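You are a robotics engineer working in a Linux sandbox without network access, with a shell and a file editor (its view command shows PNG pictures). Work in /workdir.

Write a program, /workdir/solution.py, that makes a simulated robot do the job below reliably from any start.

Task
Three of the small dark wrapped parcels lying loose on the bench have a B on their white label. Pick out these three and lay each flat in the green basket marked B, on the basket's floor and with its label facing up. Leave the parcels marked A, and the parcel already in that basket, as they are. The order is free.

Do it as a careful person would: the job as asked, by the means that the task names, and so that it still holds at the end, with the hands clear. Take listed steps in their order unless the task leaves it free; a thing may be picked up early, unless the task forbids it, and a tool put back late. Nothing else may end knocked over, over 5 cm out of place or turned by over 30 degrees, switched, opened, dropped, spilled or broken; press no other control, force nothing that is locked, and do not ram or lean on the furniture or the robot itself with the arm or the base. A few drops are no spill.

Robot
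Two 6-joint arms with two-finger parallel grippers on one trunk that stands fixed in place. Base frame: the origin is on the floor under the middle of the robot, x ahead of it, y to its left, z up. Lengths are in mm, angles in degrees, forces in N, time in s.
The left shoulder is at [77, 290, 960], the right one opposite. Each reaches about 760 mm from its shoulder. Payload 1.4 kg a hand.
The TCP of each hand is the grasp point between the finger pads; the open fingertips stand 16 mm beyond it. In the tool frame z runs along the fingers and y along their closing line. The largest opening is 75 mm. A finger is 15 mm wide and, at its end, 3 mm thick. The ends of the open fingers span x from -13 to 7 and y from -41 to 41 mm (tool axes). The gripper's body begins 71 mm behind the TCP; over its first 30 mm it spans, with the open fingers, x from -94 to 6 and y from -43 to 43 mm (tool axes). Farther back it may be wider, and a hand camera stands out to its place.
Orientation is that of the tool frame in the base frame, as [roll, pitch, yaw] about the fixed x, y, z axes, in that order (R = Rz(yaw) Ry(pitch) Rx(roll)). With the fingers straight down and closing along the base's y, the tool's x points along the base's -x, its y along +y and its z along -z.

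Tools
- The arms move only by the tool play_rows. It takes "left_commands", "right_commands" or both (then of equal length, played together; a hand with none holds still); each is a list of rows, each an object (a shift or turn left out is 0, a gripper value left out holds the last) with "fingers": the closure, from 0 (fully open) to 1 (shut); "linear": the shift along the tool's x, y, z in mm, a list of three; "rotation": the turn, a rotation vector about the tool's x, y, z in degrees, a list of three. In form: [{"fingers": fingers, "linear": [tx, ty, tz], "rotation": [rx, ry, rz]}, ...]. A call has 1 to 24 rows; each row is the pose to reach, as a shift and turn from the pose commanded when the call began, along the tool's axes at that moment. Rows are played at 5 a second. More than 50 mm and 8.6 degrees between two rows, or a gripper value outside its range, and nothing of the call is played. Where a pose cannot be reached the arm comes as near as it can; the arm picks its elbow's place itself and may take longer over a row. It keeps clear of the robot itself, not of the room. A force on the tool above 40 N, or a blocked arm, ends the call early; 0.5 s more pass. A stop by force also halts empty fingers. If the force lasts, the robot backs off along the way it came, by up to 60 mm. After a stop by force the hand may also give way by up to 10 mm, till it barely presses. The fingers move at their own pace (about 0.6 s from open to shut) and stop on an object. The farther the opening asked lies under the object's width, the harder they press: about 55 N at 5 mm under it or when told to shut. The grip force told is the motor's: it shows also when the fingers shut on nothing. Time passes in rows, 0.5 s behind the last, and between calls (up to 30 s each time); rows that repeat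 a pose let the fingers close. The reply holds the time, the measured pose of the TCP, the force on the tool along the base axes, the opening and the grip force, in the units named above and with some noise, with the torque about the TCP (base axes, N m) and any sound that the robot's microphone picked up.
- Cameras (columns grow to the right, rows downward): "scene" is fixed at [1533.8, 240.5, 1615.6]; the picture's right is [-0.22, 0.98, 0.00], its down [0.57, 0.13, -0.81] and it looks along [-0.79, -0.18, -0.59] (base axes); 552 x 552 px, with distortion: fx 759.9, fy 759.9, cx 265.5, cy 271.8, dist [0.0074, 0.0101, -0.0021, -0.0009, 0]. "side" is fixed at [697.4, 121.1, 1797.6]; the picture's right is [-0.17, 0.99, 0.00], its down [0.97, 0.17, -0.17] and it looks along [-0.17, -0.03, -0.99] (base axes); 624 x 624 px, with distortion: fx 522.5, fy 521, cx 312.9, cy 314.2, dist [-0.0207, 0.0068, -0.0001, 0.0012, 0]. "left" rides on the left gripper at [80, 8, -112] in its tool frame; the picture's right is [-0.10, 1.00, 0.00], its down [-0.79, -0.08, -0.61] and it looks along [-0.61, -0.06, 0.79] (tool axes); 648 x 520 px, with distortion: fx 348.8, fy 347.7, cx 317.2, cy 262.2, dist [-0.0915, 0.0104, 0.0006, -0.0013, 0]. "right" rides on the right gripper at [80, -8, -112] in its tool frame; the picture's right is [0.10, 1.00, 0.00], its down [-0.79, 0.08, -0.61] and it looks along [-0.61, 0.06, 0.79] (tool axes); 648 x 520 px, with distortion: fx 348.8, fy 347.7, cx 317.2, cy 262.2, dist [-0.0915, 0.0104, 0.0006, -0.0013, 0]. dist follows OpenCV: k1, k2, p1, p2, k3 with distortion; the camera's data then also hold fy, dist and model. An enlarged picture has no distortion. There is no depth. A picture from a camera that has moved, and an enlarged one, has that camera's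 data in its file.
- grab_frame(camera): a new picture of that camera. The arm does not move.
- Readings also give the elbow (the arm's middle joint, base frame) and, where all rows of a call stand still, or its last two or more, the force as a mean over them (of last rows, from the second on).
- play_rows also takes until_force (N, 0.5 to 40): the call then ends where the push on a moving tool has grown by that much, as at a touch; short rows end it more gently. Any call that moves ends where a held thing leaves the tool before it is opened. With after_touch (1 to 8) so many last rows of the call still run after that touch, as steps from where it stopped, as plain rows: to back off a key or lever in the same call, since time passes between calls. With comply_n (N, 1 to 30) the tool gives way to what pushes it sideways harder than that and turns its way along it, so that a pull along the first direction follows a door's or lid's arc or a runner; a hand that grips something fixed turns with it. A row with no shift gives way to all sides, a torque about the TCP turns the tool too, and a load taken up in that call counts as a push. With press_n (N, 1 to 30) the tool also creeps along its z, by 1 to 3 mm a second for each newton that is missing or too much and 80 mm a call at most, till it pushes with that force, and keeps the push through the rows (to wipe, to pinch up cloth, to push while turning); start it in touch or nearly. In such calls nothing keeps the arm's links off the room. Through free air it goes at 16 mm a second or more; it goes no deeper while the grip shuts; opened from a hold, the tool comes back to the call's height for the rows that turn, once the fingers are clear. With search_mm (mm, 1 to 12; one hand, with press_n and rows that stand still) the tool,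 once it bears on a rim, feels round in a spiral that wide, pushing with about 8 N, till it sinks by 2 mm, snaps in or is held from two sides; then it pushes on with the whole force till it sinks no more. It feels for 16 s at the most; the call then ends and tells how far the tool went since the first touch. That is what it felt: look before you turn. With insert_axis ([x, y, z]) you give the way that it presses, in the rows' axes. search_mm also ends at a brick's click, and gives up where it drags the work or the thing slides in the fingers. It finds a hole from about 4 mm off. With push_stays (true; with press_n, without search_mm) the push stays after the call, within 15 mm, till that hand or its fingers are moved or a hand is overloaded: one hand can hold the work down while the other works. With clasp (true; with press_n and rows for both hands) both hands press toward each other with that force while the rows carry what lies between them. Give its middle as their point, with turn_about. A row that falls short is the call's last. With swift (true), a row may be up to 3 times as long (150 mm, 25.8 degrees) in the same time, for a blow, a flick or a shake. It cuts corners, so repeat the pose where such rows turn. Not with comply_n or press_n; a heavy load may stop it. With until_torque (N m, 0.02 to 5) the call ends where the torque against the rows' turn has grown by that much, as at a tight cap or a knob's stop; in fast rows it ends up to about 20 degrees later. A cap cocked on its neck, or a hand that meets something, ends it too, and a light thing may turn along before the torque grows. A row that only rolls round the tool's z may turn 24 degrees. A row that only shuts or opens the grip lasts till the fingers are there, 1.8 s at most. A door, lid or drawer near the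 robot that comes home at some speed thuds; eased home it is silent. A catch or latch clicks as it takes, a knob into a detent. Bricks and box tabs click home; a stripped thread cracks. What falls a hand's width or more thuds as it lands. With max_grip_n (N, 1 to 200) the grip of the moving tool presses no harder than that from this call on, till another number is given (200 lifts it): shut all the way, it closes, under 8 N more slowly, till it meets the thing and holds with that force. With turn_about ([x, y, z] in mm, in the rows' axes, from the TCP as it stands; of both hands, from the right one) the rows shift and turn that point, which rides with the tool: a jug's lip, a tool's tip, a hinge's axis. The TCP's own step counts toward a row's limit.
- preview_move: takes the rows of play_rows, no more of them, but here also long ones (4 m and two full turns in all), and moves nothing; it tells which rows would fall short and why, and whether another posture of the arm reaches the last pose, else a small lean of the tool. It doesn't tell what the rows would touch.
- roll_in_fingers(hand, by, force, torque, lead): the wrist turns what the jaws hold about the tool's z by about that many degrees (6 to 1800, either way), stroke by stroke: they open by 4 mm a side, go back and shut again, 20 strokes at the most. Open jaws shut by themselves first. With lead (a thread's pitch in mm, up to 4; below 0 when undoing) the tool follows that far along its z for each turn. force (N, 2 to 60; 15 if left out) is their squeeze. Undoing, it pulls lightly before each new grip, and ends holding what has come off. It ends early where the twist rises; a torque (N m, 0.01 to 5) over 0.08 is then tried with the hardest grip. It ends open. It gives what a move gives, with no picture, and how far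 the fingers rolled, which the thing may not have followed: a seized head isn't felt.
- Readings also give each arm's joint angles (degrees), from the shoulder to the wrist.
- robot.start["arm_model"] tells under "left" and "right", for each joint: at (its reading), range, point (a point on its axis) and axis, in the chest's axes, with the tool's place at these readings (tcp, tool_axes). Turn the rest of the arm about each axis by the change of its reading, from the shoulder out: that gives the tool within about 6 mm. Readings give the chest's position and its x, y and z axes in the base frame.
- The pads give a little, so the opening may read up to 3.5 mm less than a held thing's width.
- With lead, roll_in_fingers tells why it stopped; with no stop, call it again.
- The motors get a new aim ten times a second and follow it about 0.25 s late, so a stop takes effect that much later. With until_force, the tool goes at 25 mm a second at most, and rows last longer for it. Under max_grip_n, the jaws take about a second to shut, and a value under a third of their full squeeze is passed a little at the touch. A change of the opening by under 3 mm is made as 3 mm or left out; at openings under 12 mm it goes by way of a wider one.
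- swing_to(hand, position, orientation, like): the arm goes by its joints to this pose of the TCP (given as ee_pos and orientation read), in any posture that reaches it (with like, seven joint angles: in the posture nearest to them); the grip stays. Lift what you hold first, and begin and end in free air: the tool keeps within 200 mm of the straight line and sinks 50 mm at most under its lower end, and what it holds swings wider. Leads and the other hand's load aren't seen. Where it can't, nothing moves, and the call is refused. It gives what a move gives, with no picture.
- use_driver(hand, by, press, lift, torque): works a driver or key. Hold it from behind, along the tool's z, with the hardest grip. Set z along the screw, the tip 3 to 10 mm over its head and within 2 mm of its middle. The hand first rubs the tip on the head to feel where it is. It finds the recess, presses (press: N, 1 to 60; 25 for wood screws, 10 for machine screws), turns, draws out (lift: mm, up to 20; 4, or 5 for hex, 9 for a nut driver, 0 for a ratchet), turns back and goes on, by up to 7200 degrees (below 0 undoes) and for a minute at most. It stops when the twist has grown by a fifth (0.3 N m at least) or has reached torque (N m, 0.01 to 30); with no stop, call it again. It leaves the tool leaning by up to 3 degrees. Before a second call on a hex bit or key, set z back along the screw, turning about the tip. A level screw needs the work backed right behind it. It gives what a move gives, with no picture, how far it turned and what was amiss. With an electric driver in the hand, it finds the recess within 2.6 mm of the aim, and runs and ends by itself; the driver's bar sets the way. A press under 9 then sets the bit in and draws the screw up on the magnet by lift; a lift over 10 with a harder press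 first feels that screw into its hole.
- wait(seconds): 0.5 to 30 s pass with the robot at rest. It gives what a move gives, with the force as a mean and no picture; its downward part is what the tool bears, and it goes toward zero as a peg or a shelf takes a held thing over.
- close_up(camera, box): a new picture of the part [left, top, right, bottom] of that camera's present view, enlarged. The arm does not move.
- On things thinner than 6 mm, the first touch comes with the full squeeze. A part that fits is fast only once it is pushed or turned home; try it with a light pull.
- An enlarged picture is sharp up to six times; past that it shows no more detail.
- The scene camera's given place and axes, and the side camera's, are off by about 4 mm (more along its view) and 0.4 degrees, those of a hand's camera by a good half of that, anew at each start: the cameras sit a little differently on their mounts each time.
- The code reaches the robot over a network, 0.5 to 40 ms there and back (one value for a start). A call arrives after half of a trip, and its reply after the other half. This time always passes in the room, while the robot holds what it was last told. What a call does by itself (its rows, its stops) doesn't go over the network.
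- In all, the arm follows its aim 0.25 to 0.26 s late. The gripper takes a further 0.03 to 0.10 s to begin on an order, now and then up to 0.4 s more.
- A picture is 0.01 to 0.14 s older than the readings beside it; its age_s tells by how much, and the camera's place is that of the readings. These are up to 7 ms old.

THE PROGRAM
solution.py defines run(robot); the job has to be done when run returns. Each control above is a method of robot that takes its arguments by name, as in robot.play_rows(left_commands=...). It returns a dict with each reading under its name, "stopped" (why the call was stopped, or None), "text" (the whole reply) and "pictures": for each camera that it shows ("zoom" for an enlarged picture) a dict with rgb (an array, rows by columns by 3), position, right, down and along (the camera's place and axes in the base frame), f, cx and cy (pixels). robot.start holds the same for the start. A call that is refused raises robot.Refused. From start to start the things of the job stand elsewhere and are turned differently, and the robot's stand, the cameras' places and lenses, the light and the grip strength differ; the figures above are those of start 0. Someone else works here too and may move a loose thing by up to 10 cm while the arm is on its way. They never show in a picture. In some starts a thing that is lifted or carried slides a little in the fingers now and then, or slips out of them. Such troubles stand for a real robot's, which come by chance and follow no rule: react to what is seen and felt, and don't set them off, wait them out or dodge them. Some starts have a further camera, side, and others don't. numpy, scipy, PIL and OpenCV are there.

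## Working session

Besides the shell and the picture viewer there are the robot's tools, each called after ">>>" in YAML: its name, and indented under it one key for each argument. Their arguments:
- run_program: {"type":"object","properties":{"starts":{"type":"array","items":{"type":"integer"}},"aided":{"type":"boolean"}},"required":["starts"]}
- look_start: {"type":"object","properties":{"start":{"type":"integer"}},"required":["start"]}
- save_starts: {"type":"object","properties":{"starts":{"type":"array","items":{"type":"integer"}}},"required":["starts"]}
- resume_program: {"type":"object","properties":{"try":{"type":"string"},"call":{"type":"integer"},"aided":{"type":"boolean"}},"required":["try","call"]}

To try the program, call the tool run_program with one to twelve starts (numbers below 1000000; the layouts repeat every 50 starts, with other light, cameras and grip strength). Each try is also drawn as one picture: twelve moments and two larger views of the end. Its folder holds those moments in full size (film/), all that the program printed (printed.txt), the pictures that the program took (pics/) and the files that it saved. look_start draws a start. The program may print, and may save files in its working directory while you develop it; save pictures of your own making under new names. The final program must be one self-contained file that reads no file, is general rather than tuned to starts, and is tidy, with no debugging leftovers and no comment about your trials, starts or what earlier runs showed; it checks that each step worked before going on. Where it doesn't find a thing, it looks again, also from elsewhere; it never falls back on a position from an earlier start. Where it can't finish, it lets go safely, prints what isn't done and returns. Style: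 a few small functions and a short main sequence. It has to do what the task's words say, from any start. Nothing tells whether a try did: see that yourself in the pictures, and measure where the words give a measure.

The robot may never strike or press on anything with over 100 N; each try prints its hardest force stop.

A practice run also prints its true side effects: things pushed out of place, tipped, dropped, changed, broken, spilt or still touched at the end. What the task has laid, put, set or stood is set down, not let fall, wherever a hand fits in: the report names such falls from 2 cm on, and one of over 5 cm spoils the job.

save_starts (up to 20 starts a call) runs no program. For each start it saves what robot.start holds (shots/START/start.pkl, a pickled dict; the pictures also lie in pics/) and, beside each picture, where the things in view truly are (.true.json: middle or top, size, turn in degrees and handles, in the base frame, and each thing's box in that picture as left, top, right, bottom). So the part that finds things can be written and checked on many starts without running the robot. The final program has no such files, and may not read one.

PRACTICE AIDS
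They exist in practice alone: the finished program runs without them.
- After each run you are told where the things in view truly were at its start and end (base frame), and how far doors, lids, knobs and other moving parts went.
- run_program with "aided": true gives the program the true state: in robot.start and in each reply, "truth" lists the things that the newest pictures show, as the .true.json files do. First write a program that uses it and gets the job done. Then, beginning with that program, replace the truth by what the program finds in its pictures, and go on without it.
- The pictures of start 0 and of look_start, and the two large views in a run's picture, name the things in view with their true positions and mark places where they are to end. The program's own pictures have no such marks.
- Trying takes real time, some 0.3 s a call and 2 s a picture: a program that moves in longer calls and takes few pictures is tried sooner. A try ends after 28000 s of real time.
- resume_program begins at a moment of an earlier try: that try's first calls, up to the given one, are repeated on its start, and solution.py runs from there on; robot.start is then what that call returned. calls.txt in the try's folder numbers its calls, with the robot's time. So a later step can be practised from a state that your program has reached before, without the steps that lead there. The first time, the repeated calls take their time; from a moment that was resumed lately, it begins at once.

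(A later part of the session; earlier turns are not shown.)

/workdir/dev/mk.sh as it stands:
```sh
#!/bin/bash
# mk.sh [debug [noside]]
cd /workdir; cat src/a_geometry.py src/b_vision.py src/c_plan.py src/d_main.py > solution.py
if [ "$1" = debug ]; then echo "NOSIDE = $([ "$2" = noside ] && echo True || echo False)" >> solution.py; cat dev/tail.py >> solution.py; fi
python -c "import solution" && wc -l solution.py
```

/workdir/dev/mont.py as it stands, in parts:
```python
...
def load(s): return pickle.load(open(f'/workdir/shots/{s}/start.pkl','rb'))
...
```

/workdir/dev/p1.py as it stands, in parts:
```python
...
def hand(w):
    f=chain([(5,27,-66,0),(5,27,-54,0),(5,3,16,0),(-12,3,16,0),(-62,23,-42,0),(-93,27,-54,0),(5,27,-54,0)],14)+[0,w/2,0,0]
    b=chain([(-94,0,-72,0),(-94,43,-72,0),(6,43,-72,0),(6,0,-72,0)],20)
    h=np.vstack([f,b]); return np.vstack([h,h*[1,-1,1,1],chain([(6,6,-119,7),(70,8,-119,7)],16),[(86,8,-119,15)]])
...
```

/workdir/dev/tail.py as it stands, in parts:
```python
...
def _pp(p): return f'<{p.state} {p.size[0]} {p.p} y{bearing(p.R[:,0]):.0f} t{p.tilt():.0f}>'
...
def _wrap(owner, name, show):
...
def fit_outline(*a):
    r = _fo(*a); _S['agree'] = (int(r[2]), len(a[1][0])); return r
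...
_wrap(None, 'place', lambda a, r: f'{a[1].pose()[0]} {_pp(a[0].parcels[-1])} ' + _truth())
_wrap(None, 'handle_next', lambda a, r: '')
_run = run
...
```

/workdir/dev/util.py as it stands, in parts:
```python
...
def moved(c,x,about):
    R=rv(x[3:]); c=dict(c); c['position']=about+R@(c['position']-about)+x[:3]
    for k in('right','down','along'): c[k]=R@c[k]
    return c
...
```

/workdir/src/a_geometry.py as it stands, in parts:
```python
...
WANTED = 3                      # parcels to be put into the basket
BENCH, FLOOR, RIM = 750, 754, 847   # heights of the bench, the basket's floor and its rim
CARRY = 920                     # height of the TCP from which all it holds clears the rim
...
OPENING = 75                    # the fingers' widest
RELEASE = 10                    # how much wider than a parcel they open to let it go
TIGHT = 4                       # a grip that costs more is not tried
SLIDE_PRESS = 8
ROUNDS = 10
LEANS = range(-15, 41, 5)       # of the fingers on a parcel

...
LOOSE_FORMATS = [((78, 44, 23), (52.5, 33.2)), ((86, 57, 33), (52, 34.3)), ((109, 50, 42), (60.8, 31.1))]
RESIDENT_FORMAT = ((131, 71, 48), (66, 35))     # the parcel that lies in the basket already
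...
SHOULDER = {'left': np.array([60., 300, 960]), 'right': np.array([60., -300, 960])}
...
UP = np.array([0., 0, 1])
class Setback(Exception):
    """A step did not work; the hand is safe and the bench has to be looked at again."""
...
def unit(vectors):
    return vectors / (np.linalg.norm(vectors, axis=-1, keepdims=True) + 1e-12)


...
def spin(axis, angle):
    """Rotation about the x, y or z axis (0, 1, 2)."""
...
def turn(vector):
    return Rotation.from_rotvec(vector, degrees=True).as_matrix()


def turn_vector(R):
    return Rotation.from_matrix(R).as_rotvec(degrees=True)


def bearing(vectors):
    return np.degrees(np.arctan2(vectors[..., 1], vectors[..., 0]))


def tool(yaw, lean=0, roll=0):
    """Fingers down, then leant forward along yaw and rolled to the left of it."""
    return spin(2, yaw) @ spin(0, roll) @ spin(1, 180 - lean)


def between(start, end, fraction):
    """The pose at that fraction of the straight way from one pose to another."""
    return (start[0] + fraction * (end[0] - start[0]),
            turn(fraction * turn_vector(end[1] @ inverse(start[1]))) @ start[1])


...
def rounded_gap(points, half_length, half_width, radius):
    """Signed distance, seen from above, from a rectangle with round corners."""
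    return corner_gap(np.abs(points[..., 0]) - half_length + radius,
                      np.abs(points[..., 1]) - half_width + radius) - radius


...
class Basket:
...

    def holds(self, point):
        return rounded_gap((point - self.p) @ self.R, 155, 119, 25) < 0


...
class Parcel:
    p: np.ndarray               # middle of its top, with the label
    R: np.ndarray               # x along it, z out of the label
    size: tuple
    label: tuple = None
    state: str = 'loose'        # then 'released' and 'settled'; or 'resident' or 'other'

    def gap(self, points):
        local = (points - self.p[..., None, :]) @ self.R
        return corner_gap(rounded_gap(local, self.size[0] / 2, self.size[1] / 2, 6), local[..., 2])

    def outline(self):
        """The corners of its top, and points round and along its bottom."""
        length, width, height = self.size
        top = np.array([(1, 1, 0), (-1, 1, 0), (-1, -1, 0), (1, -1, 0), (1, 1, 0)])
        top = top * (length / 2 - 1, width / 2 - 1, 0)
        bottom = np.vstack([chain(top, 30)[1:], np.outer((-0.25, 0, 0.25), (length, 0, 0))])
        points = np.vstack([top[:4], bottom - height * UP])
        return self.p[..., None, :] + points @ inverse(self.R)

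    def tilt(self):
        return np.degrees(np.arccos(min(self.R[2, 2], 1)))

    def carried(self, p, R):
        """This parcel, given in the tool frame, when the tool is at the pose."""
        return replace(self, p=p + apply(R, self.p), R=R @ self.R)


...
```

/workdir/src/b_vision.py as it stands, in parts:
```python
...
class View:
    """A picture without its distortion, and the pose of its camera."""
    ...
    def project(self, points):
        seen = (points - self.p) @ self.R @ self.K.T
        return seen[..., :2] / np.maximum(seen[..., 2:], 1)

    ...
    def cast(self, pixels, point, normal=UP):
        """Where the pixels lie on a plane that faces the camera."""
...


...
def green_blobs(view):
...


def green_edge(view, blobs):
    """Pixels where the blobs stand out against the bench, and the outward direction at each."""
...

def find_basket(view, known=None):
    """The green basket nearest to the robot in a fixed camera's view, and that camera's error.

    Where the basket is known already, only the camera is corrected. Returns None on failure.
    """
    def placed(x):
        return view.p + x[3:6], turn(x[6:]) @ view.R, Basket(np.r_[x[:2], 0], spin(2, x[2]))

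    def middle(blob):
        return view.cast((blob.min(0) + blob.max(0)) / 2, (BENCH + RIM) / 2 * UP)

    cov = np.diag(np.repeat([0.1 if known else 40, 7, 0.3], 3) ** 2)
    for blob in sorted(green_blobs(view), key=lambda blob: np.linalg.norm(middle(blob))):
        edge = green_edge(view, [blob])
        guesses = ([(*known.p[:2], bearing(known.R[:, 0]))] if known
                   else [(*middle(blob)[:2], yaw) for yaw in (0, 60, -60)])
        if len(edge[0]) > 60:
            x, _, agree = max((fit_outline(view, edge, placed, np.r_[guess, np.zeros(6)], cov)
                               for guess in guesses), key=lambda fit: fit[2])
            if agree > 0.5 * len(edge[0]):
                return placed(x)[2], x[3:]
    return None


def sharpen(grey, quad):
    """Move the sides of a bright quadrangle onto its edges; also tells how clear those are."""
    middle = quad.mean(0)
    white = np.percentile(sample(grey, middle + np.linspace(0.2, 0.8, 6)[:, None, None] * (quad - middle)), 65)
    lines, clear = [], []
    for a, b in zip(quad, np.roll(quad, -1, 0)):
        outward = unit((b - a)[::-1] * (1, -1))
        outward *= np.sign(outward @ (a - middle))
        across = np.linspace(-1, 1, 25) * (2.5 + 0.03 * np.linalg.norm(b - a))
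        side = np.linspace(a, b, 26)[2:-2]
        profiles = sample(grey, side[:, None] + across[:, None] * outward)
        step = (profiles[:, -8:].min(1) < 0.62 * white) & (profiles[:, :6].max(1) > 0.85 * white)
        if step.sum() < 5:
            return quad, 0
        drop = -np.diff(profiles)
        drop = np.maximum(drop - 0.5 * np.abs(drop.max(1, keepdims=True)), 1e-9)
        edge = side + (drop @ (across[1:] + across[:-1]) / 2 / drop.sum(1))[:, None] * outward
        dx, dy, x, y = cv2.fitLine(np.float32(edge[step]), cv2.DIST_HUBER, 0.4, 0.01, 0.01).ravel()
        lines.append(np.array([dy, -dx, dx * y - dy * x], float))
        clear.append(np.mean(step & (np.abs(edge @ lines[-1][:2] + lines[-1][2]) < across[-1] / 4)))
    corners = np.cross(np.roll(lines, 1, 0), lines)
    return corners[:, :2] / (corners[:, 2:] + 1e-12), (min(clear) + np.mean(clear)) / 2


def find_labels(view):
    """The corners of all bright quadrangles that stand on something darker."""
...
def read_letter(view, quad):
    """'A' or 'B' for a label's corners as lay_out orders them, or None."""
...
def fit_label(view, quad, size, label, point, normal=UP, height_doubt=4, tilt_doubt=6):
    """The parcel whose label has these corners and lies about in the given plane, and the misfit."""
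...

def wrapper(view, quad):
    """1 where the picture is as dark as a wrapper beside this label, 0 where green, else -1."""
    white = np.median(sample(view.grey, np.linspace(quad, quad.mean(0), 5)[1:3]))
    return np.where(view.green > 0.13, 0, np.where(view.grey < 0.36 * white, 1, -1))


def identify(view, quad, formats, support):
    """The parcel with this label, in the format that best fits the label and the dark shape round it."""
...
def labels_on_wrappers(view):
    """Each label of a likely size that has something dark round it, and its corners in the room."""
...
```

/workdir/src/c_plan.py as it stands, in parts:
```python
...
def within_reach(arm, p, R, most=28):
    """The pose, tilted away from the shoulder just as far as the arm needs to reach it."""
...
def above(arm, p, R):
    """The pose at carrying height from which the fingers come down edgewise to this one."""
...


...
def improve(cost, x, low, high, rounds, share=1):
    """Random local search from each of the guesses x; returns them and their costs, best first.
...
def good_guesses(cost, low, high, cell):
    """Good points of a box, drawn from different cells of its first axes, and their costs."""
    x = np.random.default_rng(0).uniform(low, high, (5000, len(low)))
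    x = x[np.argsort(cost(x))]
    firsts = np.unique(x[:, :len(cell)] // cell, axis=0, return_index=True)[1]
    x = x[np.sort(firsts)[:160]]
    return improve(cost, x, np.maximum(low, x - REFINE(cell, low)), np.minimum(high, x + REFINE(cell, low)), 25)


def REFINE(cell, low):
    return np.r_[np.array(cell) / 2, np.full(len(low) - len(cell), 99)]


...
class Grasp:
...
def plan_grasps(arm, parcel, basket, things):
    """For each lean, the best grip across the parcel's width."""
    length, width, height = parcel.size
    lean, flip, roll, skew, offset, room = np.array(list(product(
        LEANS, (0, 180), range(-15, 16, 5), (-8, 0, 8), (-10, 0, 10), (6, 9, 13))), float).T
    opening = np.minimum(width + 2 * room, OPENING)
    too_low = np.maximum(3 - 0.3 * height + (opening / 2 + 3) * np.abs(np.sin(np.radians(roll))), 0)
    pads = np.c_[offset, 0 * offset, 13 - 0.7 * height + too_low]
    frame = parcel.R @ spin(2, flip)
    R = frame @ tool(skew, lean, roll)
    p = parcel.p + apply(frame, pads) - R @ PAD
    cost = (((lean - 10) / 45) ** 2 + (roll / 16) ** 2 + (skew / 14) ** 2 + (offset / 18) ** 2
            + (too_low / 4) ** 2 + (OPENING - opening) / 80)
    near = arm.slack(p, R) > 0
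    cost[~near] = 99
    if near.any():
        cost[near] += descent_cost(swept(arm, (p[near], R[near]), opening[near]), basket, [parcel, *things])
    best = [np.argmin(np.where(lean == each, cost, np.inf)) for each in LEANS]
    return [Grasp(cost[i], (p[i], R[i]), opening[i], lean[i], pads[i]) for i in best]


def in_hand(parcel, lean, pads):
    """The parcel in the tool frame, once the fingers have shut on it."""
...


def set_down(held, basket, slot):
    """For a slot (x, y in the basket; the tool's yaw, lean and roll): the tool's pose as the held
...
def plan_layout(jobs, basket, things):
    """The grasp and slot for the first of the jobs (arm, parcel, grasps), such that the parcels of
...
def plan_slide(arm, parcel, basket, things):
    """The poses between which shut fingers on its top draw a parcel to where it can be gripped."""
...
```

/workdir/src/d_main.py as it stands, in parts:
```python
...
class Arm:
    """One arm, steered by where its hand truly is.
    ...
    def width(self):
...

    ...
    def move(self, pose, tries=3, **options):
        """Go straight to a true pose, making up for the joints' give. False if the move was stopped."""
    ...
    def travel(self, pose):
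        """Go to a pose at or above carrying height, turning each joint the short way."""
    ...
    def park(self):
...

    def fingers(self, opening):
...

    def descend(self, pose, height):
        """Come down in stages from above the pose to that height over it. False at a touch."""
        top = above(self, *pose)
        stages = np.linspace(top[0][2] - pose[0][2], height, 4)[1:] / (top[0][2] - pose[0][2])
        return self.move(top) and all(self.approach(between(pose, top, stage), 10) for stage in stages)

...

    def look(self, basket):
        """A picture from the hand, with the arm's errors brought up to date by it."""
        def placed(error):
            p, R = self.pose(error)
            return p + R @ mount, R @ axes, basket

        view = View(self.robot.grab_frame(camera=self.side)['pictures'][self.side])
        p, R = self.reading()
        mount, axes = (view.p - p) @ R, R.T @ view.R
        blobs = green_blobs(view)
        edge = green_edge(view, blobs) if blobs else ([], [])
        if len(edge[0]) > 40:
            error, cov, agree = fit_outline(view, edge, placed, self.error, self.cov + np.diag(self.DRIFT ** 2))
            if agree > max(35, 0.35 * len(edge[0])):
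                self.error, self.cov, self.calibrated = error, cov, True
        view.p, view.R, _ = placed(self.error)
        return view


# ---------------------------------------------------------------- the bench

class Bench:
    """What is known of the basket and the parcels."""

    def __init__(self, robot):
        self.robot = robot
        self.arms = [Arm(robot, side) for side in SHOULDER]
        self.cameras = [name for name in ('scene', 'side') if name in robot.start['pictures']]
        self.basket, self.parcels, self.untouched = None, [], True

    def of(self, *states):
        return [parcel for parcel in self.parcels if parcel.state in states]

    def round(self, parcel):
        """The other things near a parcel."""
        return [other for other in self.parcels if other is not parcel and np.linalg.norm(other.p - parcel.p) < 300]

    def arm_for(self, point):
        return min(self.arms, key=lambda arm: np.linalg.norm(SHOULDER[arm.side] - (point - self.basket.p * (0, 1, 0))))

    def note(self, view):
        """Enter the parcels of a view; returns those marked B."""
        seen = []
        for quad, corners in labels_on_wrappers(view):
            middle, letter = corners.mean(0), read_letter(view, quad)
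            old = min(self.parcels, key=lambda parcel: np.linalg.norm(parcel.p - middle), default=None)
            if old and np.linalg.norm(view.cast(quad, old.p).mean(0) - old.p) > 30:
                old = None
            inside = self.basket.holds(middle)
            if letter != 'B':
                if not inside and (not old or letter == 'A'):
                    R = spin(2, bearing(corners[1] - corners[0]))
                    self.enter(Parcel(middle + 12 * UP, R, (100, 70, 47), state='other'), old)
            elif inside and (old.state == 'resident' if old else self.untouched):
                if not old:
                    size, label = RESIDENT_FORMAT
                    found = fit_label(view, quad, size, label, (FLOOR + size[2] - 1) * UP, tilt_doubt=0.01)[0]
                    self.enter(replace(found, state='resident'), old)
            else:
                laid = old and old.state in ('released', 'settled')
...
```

View /workdir/dev/v1.png

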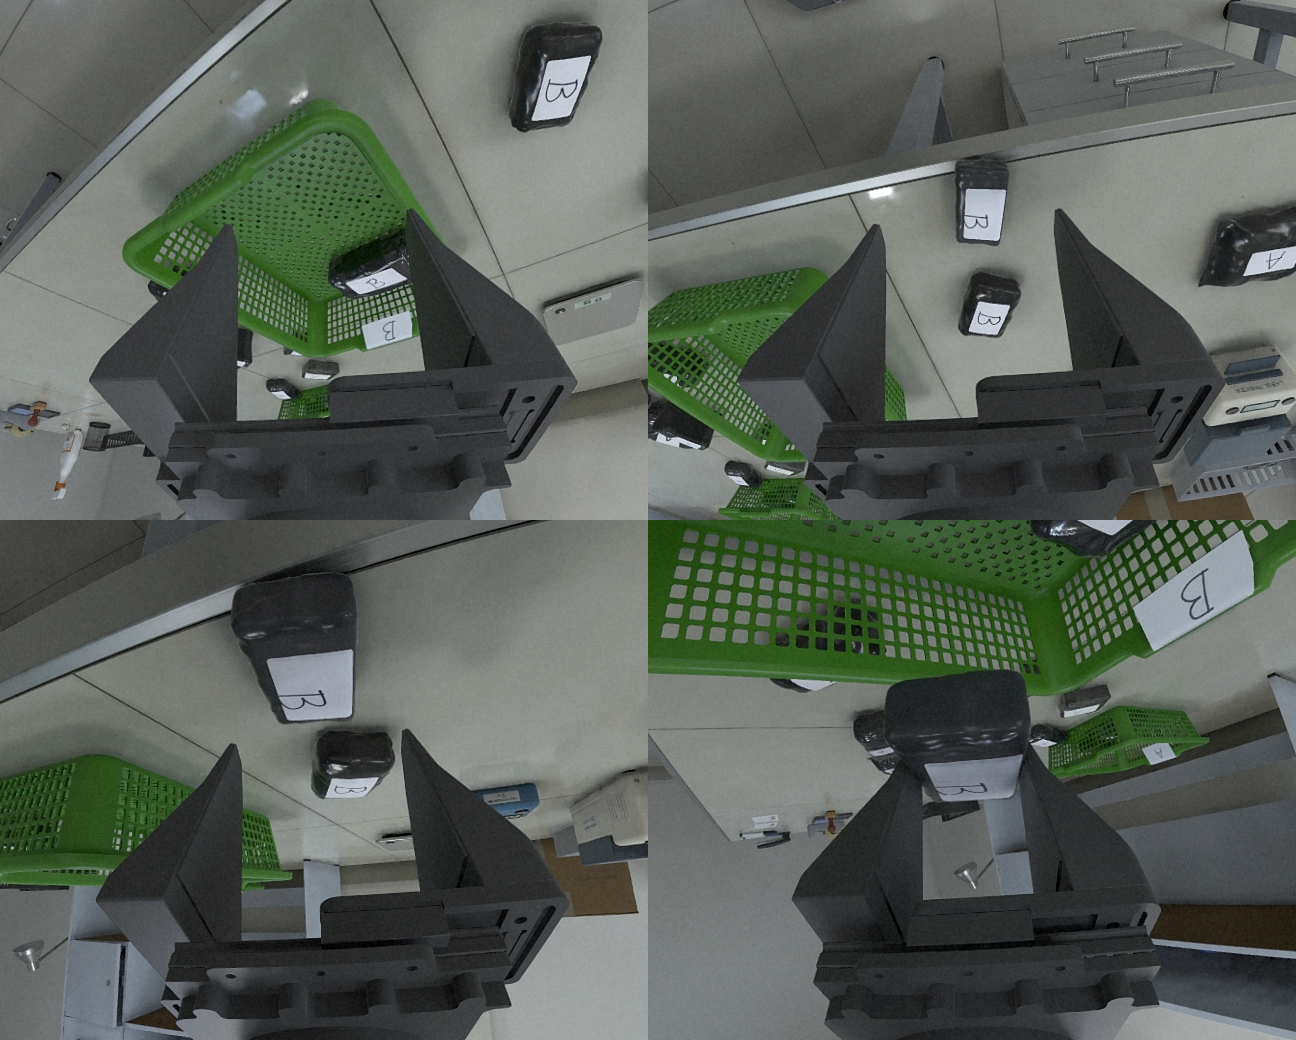

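```bash
cd /workdir && python - <<'E'
import pickle,glob,numpy as np
np.set_printoptions(suppress=True,precision=1,linewidth=200)
for f in sorted(glob.glob('runs/*/log.pkl')):
    L=pickle.load(open(f,'rb'))
    if isinstance(L,tuple): L=L[1]
    F=[]
    for e in L:
        try: n,k,r=e
        except Exception: print(f,type(e), list(e)[:8]); break
        if n=='play_rows':
            h='left' if 'left_commands' in k else 'right'
            F.append(r[h+'_ft_force'])
    if F:
        F=np.array(F); print(f,len(F),'Fz pct',np.percentile(F[:,2],[0,5,50,95,100]),'Fxy',np.percentile(np.hypot(F[:,0],F[:,1]),[50,95,100]))
L=pickle.load(open('runs/006_start1/log.pkl','rb'))[1]
for i in (12,15,18,22,24,26,28,33): print(i+1,L[i][2].get('left_joint angles'),L[i][2].get('left_ft_force'))
print(L[26][2]['text'][:900])
E
ls runs/005_start2 runs/004_start1; head -c 3000 runs/005_start2/printed.txt
```

```text
runs/003_start0/log.pkl 15 Fz pct [-1.8 -1.6 -0.1  2.4  2.6] Fxy [3.9 7.6 7.9]
runs/004_start1/log.pkl 26 Fz pct [-4.1 -3.3 -0.5  1.9  2.2] Fxy [4.5 8.9 9.8]
runs/004_start2/log.pkl 26 Fz pct [-4.3 -3.5 -0.4  2.   2.3] Fxy [4.4 7.5 7.7]
runs/004_start28/log.pkl 26 Fz pct [-4.7 -4.5 -1.2  1.8  2.6] Fxy [ 5.7 11.7 12.4]
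runs/004_start5/log.pkl 26 Fz pct [-4.5 -4.  -0.6  1.8  3.3] Fxy [ 4.6  9.  13.3]
runs/005_start2/log.pkl 27 Fz pct [-2.9 -2.4  0.9  4.5  7.8] Fxy [1.8 5.9 6.7]
runs/006_start1/log.pkl 198 Fz pct [-4.4 -3.5  0.2  2.7  4.1] Fxy [ 4.3  9.9 15.9]
13 [3.3, -2.4, 0.0, 133.1, 10.8, 82.9, -11.2] [0.9, 0.2, 3.0]
16 [3.3, 9.4, 0.0, 141.2, -8.4, 83.0, -11.0] [1.0, 0.0, 4.1]
19 [3.3, 19.2, 0.0, 143.3, -20.2, 83.0, -10.9] [1.5, -0.5, 1.9]
23 [34.5, 52.2, 0.0, 47.5, 33.4, 80.3, -21.8] [1.8, -1.4, 1.4]
25 [34.9, 52.6, 0.0, 48.8, 32.8, 79.8, -21.8] [3.9, -1.6, 2.0]
27 [34.8, 53.2, 0.0, 48.7, 32.9, 79.3, -22.1] [2.5, -1.2, 0.5]
29 [34.9, 53.5, 0.0, 49.2, 32.5, 79.3, -22.1] [-0.8, 0.3, -0.7]
34 [34.9, 52.6, 0.0, 48.9, 32.7, 79.4, -21.7] [7.4, -4.7, 1.3]
time: 39.2
left_ee_pos: [565.0, -69.1, 927.4]
left_orientation: [168.2, 44.9, 113.7]
left_ft_force: [2.5, -1.2, 0.5]
left_moment: [-0.03, -0.02, -0.01]
left_gripper_width: 42.4
left_finger_force: 18.0
left_joint angles: [34.8, 53.2, 0.0, 48.7, 32.9, 79.3, -22.1]
left_elbow: [250.0, 167.8, 1118.1]
right_ee_pos: [249.4, -479.9, 1001.7]
right_orientation: [-179.6, 9.6, 150.0]
right_ft_force: [0.8, -0.2, 0.6]
right_moment: [-0.01, -0.03, 0.01]
right_gripper_width: 75.1
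right_finger_force: 0.2
right_joint angles: [-42.5, -1.5, 0.0, 100.2, 71.8, 88.3, -12.4]
right_elbow: [70.0, -309.0, 1224.0]
left joints allow a turn about the tool's z of: [90.0, -140.0]
chest position: [-0.2, -0.1, 960.2]
chest axes: [[1.0, 0.0, 0.0], [0.0, 1.0, 0.0], [0.0, 0.0, 1.0]]
stopped in row 2 (left hand): the force on the tool changed by as much as was asked; the commanded pose now lies on the row's line, as far alo
runs/004_start1:
calls.txt
film
film.png
log.pkl
pics
printed.txt
solution.py

runs/005_start2:
calls.txt
film
film.png
log.pkl
pics
printed.txt
solution.py
above [499.0, 330.8, 815.4] [179.8, 30.3, -179.9] F [1.7, 0.5, 1.4] w 0.0 46.0 None ([505.0, 330.0, 767.0], 114.0, 0)
touch [502.3, 330.7, 797.8] [179.8, 31.4, -179.9] F [0.0, 0.1, 0.2] w 0.0 45.9 stopped in row 8 (left hand): the force on the tool changed by as much as was asked; the commanded pose now lies on the row's line, as far along as the tool got ([511.0, 330.0, 767.0], 114.0, 0)
['time: 7.4', "left joints allow a turn about the tool's z of: [110.0, -120.0]", "stopped in row 8 (left hand): the force on the tool changed by as much as was asked; the commanded pose now lies on the row's line, as far along as the tool got"]
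drag press5 [489.5, 329.8, 795.5] [179.5, 39.9, 179.7] F [4.4, -0.7, 5.1] w 0.0 45.7 None ([507.0, 329.0, 769.0], 114.0, 10)
drag plain [481.3, 364.2, 794.0] [-179.3, 38.8, 179.3] F [-4.8, -3.2, 7.8] w 0.0 45.7 None ([498.0, 361.0, 767.0], 113.0, 0)
up [453.8, 364.6, 818.8] [-179.3, 30.0, -179.6] F [-1.8, -0.4, -0.7] w 0.0 45.8 None ([486.0, 362.0, 767.0], 115.0, 0)
around [443.7, 210.7, 774.4] [-180.0, 10.1, -153.0] F [2.8, -0.5, 0.9] w 75.0 0.0 None ([529.0, 249.0, 762.0], -154.0, 0)
shut [443.5, 210.6, 774.3] [-180.0, 10.1, -153.1] F [-1.0, 0.3, 1.1] w 0.0 0.1 None ([529.0, 249.0, 762.0], -154.0, 0)
lift [439.3, 212.1, 850.4] [179.1, 9.0, -153.3] F [-1.1, 0.9, -2.9] w 0.0 0.0 None ([529.0, 249.0, 762.0], -154.0, 0)
low [442.5, 211.8, 793.8] [-179.9, 9.9, -153.0] F [-6.7, 0.3, 1.7] w 0.0 0.0 None ([529.0, 249.0, 762.0], -154.0, 0)
down [444.4, 209.9, 766.0] [-179.9, 10.0, -153.1] F [1.6, -0.8, 0.9] w 0.0 0.1 stopped in row 10 (left hand): the force on the tool changed by as much as was asked; the commanded pose now lies on the row's line, as far along as the tool got ([529.0, 249.0, 762.0], -154.0, 0)
open [443.1, 205.3, 767.7] [-179.5, 9.5, -153.0] F [-0.3, -1.0, 1.0] w 56.2 0.1 None ([529.0, 249.0, 762.0], -154.0, 0)
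off [439.6, 211.4, 891.5] [179.1, 9.1, -153.1] F [2.2, -1.0, -1.5] w 56.2 0.1 None ([529.0, 249.0, 762.0], -154.0, 0)
lean [558.9, 456.3, 837.1] [-179.9, 61.7, -169.9] F [1.1, 0.9, 1.0] w 0.0 3.4 None ([486.0, 362.0, 767.0], 115.0, 0)
camera down [557.7, 455.2, 780.0] [-179.9, 61.4, -169.9] F [0.4, 0.0, 0.4] w 0.0 3.1 stopped in row 16 (left hand): the force on the tool changed by as much as was asked; the commanded pose now lies on the row's line, as far along as the tool got ([486.0, 362.0, 767.0], 115.0, 0)
[412.88247017 437.74094599 761.45102465]
```

```bash
cd /workdir && python - <<'E'
import cv2,numpy as np
ims=[cv2.imread(f'runs/006_start1/pics/{n}.png') for n in ('002_scene','003_zoom','004_zoom','005_zoom')]
m=np.vstack([np.hstack(ims[:2]),np.hstack(ims[2:])])
cv2.imwrite('dev/v1.png',m)
E
```

```text
(no output)
```

View /workdir/dev/v1.png

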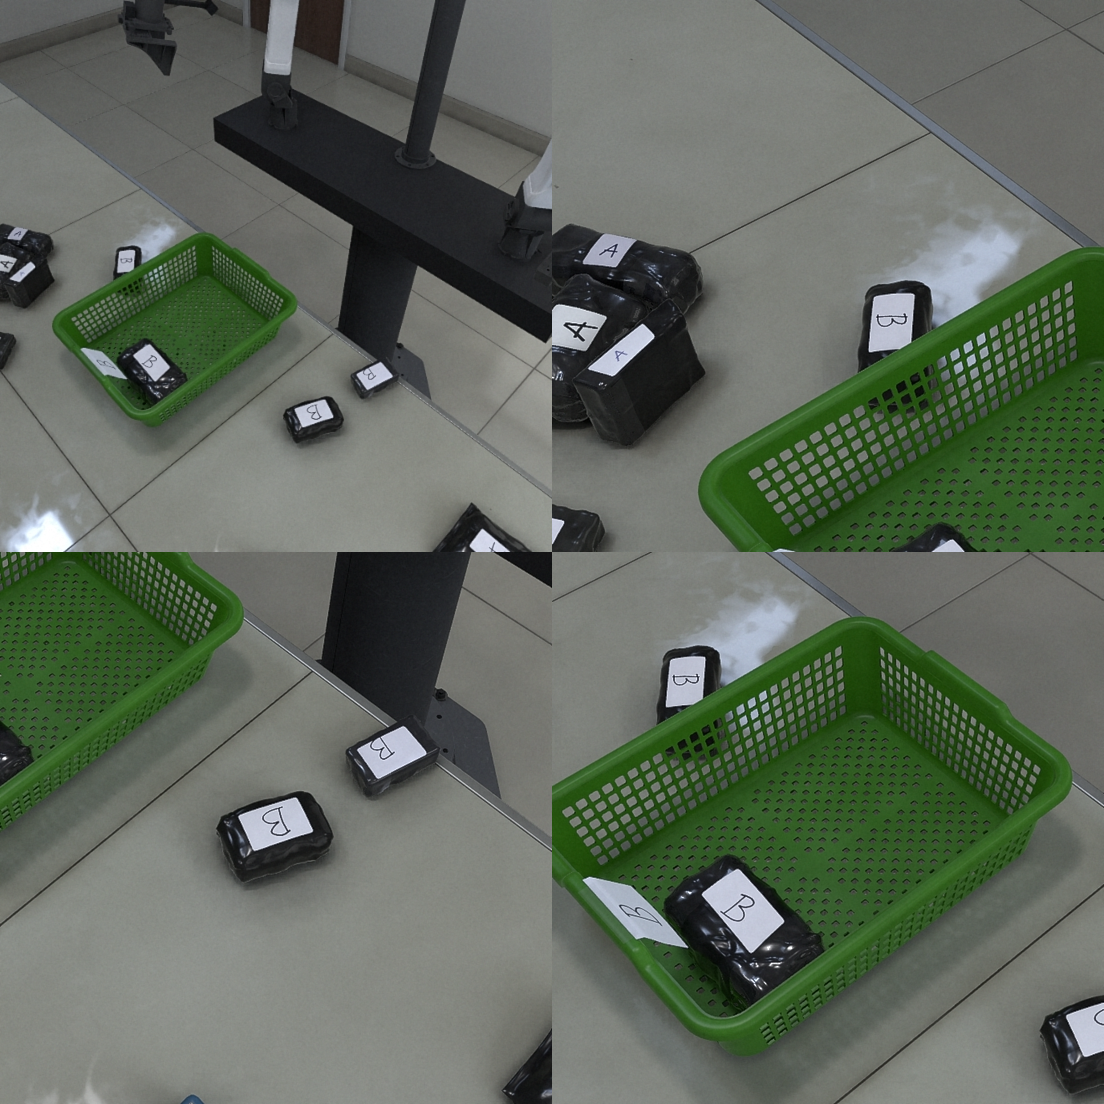

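```bash
cd /workdir && cp -r src src_v1 && python - <<'E'
import re
a=open('src/a_geometry.py').read()
a=a.replace("""SLIDE_PRESS = 8
ROUNDS = 10
""","""TOUCH = 7                       # N of upward force, more than the joints' friction shows
ROUNDS = 12                     # steps of the job, failed ones included, before it is given up
CLOSE = 2000                    # pixels that a label fills when it is seen from close by
""")
a=a.replace("""    state: str = 'loose'        # then 'released' and 'settled'; or 'resident' or 'other'
""","""    state: str = 'loose'        # then 'released' and 'settled'; or 'resident' or 'other'
    pixels: float = 0           # size of its label in the best picture so far
""")
open('src/a_geometry.py','w').write(a)

b=open('src/b_vision.py').read()
old=b[b.index('def find_basket('):b.index('def sharpen(')]
new='''def find_basket(view, known, error):
    """The green basket nearest to the robot in a fixed camera's view, and that camera's error.

    The first picture of a camera is made to agree with a known basket; later ones keep the
    camera's error and show whether the basket has moved. Returns None on failure.
    """
    def placed(x):
        return view.p + x[3:6], turn(x[6:]) @ view.R, Basket(np.r_[x[:2], 0], spin(2, x[2]))

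    def middle(blob):
        return view.cast((blob.min(0) + blob.max(0)) / 2, (BENCH + RIM) / 2 * UP)

    doubts = (40, 0.1, 0.005) if error is not None else (0.1 if known else 40, 7, 0.3)
    cov, error = np.diag(np.repeat(doubts, 3) ** 2), np.zeros(6) if error is None else error
    for blob in sorted(green_blobs(view), key=lambda blob: np.linalg.norm(middle(blob))):
        edge = green_edge(view, [blob])
        guesses = ([(*known.p[:2], bearing(known.R[:, 0]))] if known
                   else [(*middle(blob)[:2], yaw) for yaw in (0, 60, -60)])
        if len(edge[0]) > 60 and (not known or np.linalg.norm((middle(blob) - known.p)[:2]) < 180):
            x, _, agree = max((fit_outline(view, edge, placed, np.r_[guess, error], cov)
                               for guess in guesses), key=lambda fit: fit[2])
            if agree > 0.5 * len(edge[0]):
                return placed(x)[2], x[3:]
    return None


'''
b=b.replace(old,new)
b=b.replace('''def wrapper(view, quad):''','''def locate(view, expected, **doubts):
    """A known parcel as the view shows it near where it is expected, or None."""
    plane = expected.p, expected.R[:, 2]
    for quad in find_labels(view):
        if np.linalg.norm(view.cast(quad, *plane).mean(0) - expected.p) < 35:
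            found, misfit = fit_label(view, quad, expected.size, expected.label, *plane, **doubts)
            if misfit < 9:
                return found
    return None


def wrapper(view, quad):''')
open('src/b_vision.py','w').write(b)

c=open('src/c_plan.py').read()
c=c.replace('''    return improve(cost, x, np.maximum(low, x - REFINE(cell, low)), np.minimum(high, x + REFINE(cell, low)), 25)


def REFINE(cell, low):
    return np.r_[np.array(cell) / 2, np.full(len(low) - len(cell), 99)]
''','''    stray = np.r_[np.divide(cell, 2), (high - low)[len(cell):]]
    return improve(cost, x, np.maximum(low, x - stray), np.minimum(high, x + stray), 25)
''')
c=c.replace("""    cost = (((lean - 10) / 45) ** 2 + (roll""","""    cost = (((lean - 10) / 45) ** 2 + np.maximum(lean - 25, 0) / 10 + (roll""")
open('src/c_plan.py','w').write(c)

d=open('src/d_main.py').read()
old=d[d.index('    def descend(self'):d.index('    def look(self')]
new='''    def lower(self, pose, height=0, step=8):
        """Come down edgewise to that height over the pose. False where the hand bears on something.

        The upward force is read after each short step, as friction upsets it least.
        """
        top = above(self, *pose)
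        start = self.pose()[0][2] - pose[0][2]
        for level in np.linspace(start, height, int(abs(start - height) / step) + 2):
            free = self.move(between(pose, top, level / (top[0][2] - pose[0][2])), tries=1, step=5)
            if not free or self.reply[f'{self.side}_ft_force'][2] > TOUCH:
                return False
        return True

'''
d=d.replace(old,new)
old=d[d.index('        blobs = green_blobs(view)'):d.index('        view.p, view.R, _ = placed(self.error)')]
new='''        view.p, view.R, _ = placed(self.error)
        blobs = [blob for blob in green_blobs(view)
                 if np.mean(basket.holds(view.cast(blob, (RIM - 30) * UP), 90)) > 0.3]
        edge = green_edge(view, blobs) if blobs else ([], [])
        if len(edge[0]) > 40:
            error, cov, agree = fit_outline(view, edge, placed, self.error, self.cov + np.diag(self.DRIFT ** 2))
            if agree > max(35, 0.35 * len(edge[0])):
                self.error, self.cov, self.calibrated = error, cov, True
'''
d=d.replace(old,new)
d=d[:d.index('# ---------------------------------------------------------------- the bench')]
d+='''# ---------------------------------------------------------------- the bench

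class Bench:
    """What is known of the basket and the parcels."""

    def __init__(self, robot):
        self.robot = robot
        self.arms = [Arm(robot, side) for side in SHOULDER]
        self.camera_errors = {name: None for name in ('scene', 'side') if name in robot.start['pictures']}
        self.basket, self.parcels, self.untouched = None, [], True

    def of(self, *states):
        return [parcel for parcel in self.parcels if parcel.state in states]

    def near(self, parcel):
        return [other for other in self.parcels if other is not parcel and np.linalg.norm(other.p - parcel.p) < 300]

    def arm_for(self, point):
        return min(self.arms, key=lambda arm: np.linalg.norm(SHOULDER[arm.side] - (point - self.basket.p * (0, 1, 0))))

    def swap(self, old, *new):
        self.parcels = [other for other in self.parcels if other is not old] + list(new)

    def note(self, view):
        """Enter the parcels of a view; returns those marked B."""
        seen = []
        for quad, corners in labels_on_wrappers(view):
            middle, letter = corners.mean(0), read_letter(view, quad)
            old = min(self.parcels, key=lambda parcel: np.linalg.norm(parcel.p - middle), default=None)
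            if old and np.linalg.norm(view.cast(quad, old.p).mean(0) - old.p) > 30:
                old = None
            inside = self.basket.holds(middle)
            if letter != 'B':
                if not inside and (not old or letter == 'A'):
                    R = spin(2, bearing(corners[1] - corners[0]))
                    self.swap(old, Parcel(middle + 12 * UP, R, (100, 70, 47), state='other'))
            elif inside and (old.state == 'resident' if old else self.untouched):
                if not old:
                    size, label = RESIDENT_FORMAT
                    found = fit_label(view, quad, size, label, (FLOOR + size[2] - 1) * UP, UP, 1, 0.01)[0]
                    self.swap(old, replace(found, state='resident'))
            else:
                laid = old and old.state in ('released', 'settled')
                pixels = cv2.contourArea(np.float32(quad)) * (view.p[2] < 1300)
                sure = laid or (old and old.label and old.pixels >= pixels)
                found = identify(view, quad, [(old.size, old.label)] if sure else LOOSE_FORMATS,
                                 FLOOR if inside else BENCH)
                found.pixels = old.pixels if sure else pixels
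                if found.tilt() < 9:
                    found.R = spin(2, bearing(found.R[:, 0]))
                    found.state = 'settled' if laid else 'loose'
                self.swap(old, found)
                seen.append(found)
        return seen

    def watch_basket(self, camera):
        """Find the basket with a fixed camera; returns the view, or None where it is not seen."""
        view = View(self.robot.grab_frame(camera=camera)['pictures'][camera])
        found = find_basket(view, self.basket, self.camera_errors[camera])
        if not found:
            return None
        old, (basket, self.camera_errors[camera]) = self.basket, found
        if not old or np.linalg.norm(basket.p - old.p) + 2 * np.linalg.norm(turn_vector(basket.R @ old.R.T)) > 7:
            self.basket = basket
            for parcel in self.of('resident', 'released', 'settled'):
                self.swap(parcel, parcel.carried(-old.p @ old.R, old.R.T).carried(basket.p, basket.R))
        return view

    def scan(self, camera):
        """Read the labels in the basket and on either side of it with a fixed camera."""
        view = self.watch_basket(camera)
        for sideways in (0, -300, 300):
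            if view and not self.all_seen():
                middle = self.basket.p + (-20, sideways, BENCH + 30)
                half = 215 * view.K[0, 0] / ((middle - view.p) @ view.R[:, 2])
                box = np.clip(view.project(middle) + [[-half], [half]], 0, view.grey.shape[::-1]).ravel()
                if min(box[2:] - box[:2]) > 40:
                    zoom = View(self.robot.close_up(camera=camera, box=[int(edge) for edge in box])['pictures']['zoom'])
                    error = self.camera_errors[camera]
                    zoom.p, zoom.R = zoom.p + error[:3], turn(error[3:]) @ zoom.R
                    self.note(zoom)

    def peer(self, arm, point, back=90, height=CARRY):
        """Look at a point with a hand's camera; returns the parcels marked B that it shows."""
        for other in self.arms:
            if other is not arm:
                other.park()
        radial = unit((point - SHOULDER[arm.side]) * (1, 1, 0))
        p = (point - back * radial) * (1, 1, 0) + height * UP
        arm.travel(within_reach(arm, p, tool(bearing(radial)), most=52))
        view = arm.look(self.basket)
        return self.note(view) if arm.calibrated else []

    def ready_arm(self, point):
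        """The arm that serves a point, with its errors measured."""
        arm = self.arm_for(point)
        for back in (210, 160, 260):
            if not arm.calibrated:
                self.peer(arm, self.basket.p, back, CARRY + 40)
        if not arm.calibrated:
            raise Setback(f'the {arm.side} hand does not see the basket')
        return arm

    def inspect(self, parcel):
        """The parcel as a hand sees it from close by; it is forgotten if it is no longer there."""
        arm = self.ready_arm(parcel.p)
        for back in (90, 140):
            for seen in self.peer(arm, parcel.p, back):
                if np.linalg.norm(seen.p - parcel.p) < 35:
                    return seen
        self.parcels = [other for other in self.parcels if np.linalg.norm(other.p - parcel.p) > 20]
        raise Setback('a parcel is not where it was')

    def all_seen(self):
        return len(self.of('loose', 'settled')) >= WANTED and self.of('resident') and not self.of('released')

    def survey(self):
        """Look for all parcels marked B: with the fixed cameras, then if need be with the hands."""
        for camera in self.camera_errors:
            if not self.all_seen():
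                for arm in self.arms:
                    arm.park()
                self.scan(camera)
        if not self.basket:
            raise Setback('the basket is not to be seen')
        for offset in ((0, 1), (0, -1), (-90, 1), (-90, -1), (-100, 270), (-100, -270), (80, 270), (80, -270)):
            if not self.all_seen():
                point = self.basket.p + (*offset, 0)
                self.peer(self.ready_arm(point), point, back=120, height=CARRY + 40)
        self.parcels = self.of('resident', 'settled', 'loose', 'other')
        for parcel in self.of('loose'):
            if parcel.pixels < CLOSE and parcel in self.parcels:
                self.inspect(parcel).pixels += CLOSE


# ---------------------------------------------------------------- the job

def job_for(bench, parcel):
    """The arm for a parcel, the parcel, and the grips that are worth trying."""
    arm = bench.arm_for(parcel.p)
    grasps = plan_grasps(arm, parcel, bench.basket, bench.near(parcel))
    least = min(grasp.cost for grasp in grasps)
    return arm, parcel, [grasp for grasp in grasps if grasp.cost < least + 3 and least < TIGHT]


def slide(bench, arm, parcel):
    """Draw a parcel that cannot be gripped where it lies to a better place."""
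    start, end = plan_slide(arm, parcel, bench.basket, bench.near(parcel))
    arm.fingers(0)
    arm.travel(above(arm, *start))
    if not arm.lower(start, 12) or arm.lower(start, -20, step=2):
        raise Setback('the fingers did not come to rest on the parcel')
    p, R = arm.pose()
    arm.move((p + end[0] - start[0], R), tries=1, step=6)
    arm.move((arm.pose()[0] + 25 * UP, R), tries=1, step=5)
    bench.swap(parcel, replace(parcel, p=parcel.p + end[0] - start[0]))


def pick(bench, arm, parcel, grasp):
    """Grip the parcel; returns it as it lies in the hand."""
    arm.fingers(grasp.opening)
    arm.travel(above(arm, *grasp.pose))
    if not arm.lower(grasp.pose, 0.7 * parcel.size[2] + 28, step=16):
        raise Setback('the hand touched something above the parcel')
    seen = locate(arm.look(bench.basket), parcel)
    if not seen or np.linalg.norm(seen.p - parcel.p) > 14:
        raise Setback('the parcel is not under the hand')
    twist = spin(2, (bearing(seen.R[:, 0]) - bearing(parcel.R[:, 0]) + 90) % 180 - 90)
    pose = seen.p + twist @ (grasp.pose[0] - parcel.p), twist @ grasp.pose[1]
    arm.lower(pose)
    if arm.pose()[0][2] > pose[0][2] + 7:
        raise Setback('the fingers did not get down beside the parcel')
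    arm.fingers(0)
    if abs(arm.width() - parcel.size[1]) > 8:
        arm.fingers(grasp.opening)
        raise Setback('the fingers did not shut on the parcel')
    bench.swap(parcel)
    bench.untouched = False
    return in_hand(parcel, grasp.lean, grasp.pads)


def check_hold(bench, arm, held):
    """The held parcel as the hand's camera shows it now; it may have slid between the fingers."""
    view = arm.look(bench.basket)
    p, R = arm.pose()
    found = locate(view, held.carried(p, R), height_doubt=10, tilt_doubt=15)
    if not found:
        return held
    normal, middle = found.R[:, 2] @ R, (found.p - p) @ R
    return replace(held, p=middle * (1, 0, 1), R=spin(1, bearing(normal[[2, 0]])))


def place(bench, arm, held, slot):
    """Lower the held parcel till it touches the basket's floor, and let go."""
    def still_held():
        if arm.width() < held.size[2] - 8:
            raise Setback('the parcel slipped out of the fingers')

    for _ in range(3):
        arm.travel(above(arm, *set_down(held, bench.basket, slot)[0]))
        still_held()
        held = check_hold(bench, arm, held)
        pose, flat, sink = set_down(held, bench.basket, slot)
        if arm.lower(pose, 8):
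            arm.lower(pose, -sink - 12, step=3)
        still_held()
        if arm.pose()[0][2] < pose[0][2] + 8:
            arm.fingers(held.size[1] + RELEASE)
            return bench.swap(None, flat)
    raise Setback('the parcel does not get down to the floor of the basket')


def put_back(arm, grasp):
    """Set down what the hand still holds where it was taken from, and open the fingers."""
    if arm.width() > 10:
        arm.travel(above(arm, *grasp.pose))
        arm.lower(grasp.pose, -10, step=5)
    arm.fingers(grasp.opening)


def handle_next(bench):
    """Take one loose parcel a step on: into the basket or, first, to where it can be gripped."""
    jobs = sorted((job_for(bench, parcel) for parcel in bench.of('loose')), key=lambda job: (not job[2], job[1].size))
    arm, parcel, grasps = job_for(bench, bench.inspect(jobs[0][1]))
    if not grasps:
        return slide(bench, arm, parcel)
    later = [(a, p, g or [Grasp(0, None, OPENING, 20, (13 - 0.7 * p.size[2]) * UP)]) for a, p, g in jobs[1:]]
    grasp, slot, _ = plan_layout([(arm, parcel, grasps), *later], bench.basket, bench.of('resident', 'settled'))
    held = pick(bench, arm, parcel, grasp)
    try:
        place(bench, arm, held, slot)
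    except Setback:
        put_back(arm, grasp)
        raise


def run(robot):
    bench = Bench(robot)
    for _ in range(ROUNDS):
        try:
            bench.survey()
            if not bench.of('loose'):
                break
            handle_next(bench)
        except Setback as setback:
            print(f'Trying again: {setback}.')
    for arm in bench.arms:
        arm.park()
    done = len(bench.of('settled'))
    print('All parcels lie in the basket.' if done >= WANTED else f'Not done: {WANTED - done} parcels are not seen to lie flat in the basket.')
'''
open('src/d_main.py','w').write(d)
a=open('src/a_geometry.py').read()
a=a.replace('''    def holds(self, point):
        return rounded_gap((point - self.p) @ self.R, 155, 119, 25) < 0
''','''    def holds(self, points, margin=0):
        return rounded_gap((points - self.p) @ self.R, 155, 119, 25) < margin
''')
open('src/a_geometry.py','w').write(a)
t=open('dev/tail.py').read()
t=t.replace("_wrap(None, 'handle_next'","_wrap(None, 'locate', lambda a, r: _pp(r) if r else 'NONE')\n_wrap(None, 'handle_next'")
open('dev/tail.py','w').write(t)
E
dev/mk.sh debug
```

```text
1061 solution.py
```

>>> run_program:
  starts: [1]
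  aided: true

```text
start 1: the program ran to its end; ended at 224 s after 196 calls; force stops 0; side effects: none; picture: runs/007_start1/film.png
truly, at the start (base frame, mm): 8 by 4 by 2 cm boxed parcel middle [407.0, 265.0, 762.0], turned -14.0 degrees; basket middle [590.0, -20.0, 800.0], turned -90.0 degrees; 9 by 6 by 3 cm bundled parcel middle [539.0, 249.0, 767.0], turned -24.0 degrees; 11 by 5 by 4 cm bundled parcel middle [561.0, -227.0, 771.0], turned 53.0 degrees; unsealed soft mailer middle [520.0, 568.0, 765.0], turned -90.0 degrees; 13 by 7 by 5 cm bundled parcel middle [675.0, 16.0, 778.0], turned -90.0 degrees
truly, at the end (base frame, mm): 8 by 4 by 2 cm boxed parcel middle [577.0, 33.0, 765.0], turned -75.0 degrees; basket middle [589.0, -20.0, 800.0], turned -90.0 degrees; 9 by 6 by 3 cm bundled parcel middle [506.0, 22.0, 770.0], turned 0.0 degrees; 11 by 5 by 4 cm bundled parcel middle [523.0, -68.0, 775.0], turned 5.0 degrees; unsealed soft mailer middle [520.0, 568.0, 765.0], turned -90.0 degrees
truly, parts that move: parcel counter add key slides from 0 (shut) to 2 (open) mm: -0 at the start, -0 to -0 on the way, -0 at the end; parcel counter clear key slides from 0 (shut) to 2 (open) mm: -0 at the start, -0 to -0 on the way, -0 at the end; label printer print key slides from 0 (shut) to 2 (open) mm: -0 at the start, -0 to -0 on the way, -0 at the end; label printer power key slides from 0 (shut) to 2 (open) mm: -0 at the start, -0 to -0 on the way, -0 at the end
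All parcels lie in the basket.
```

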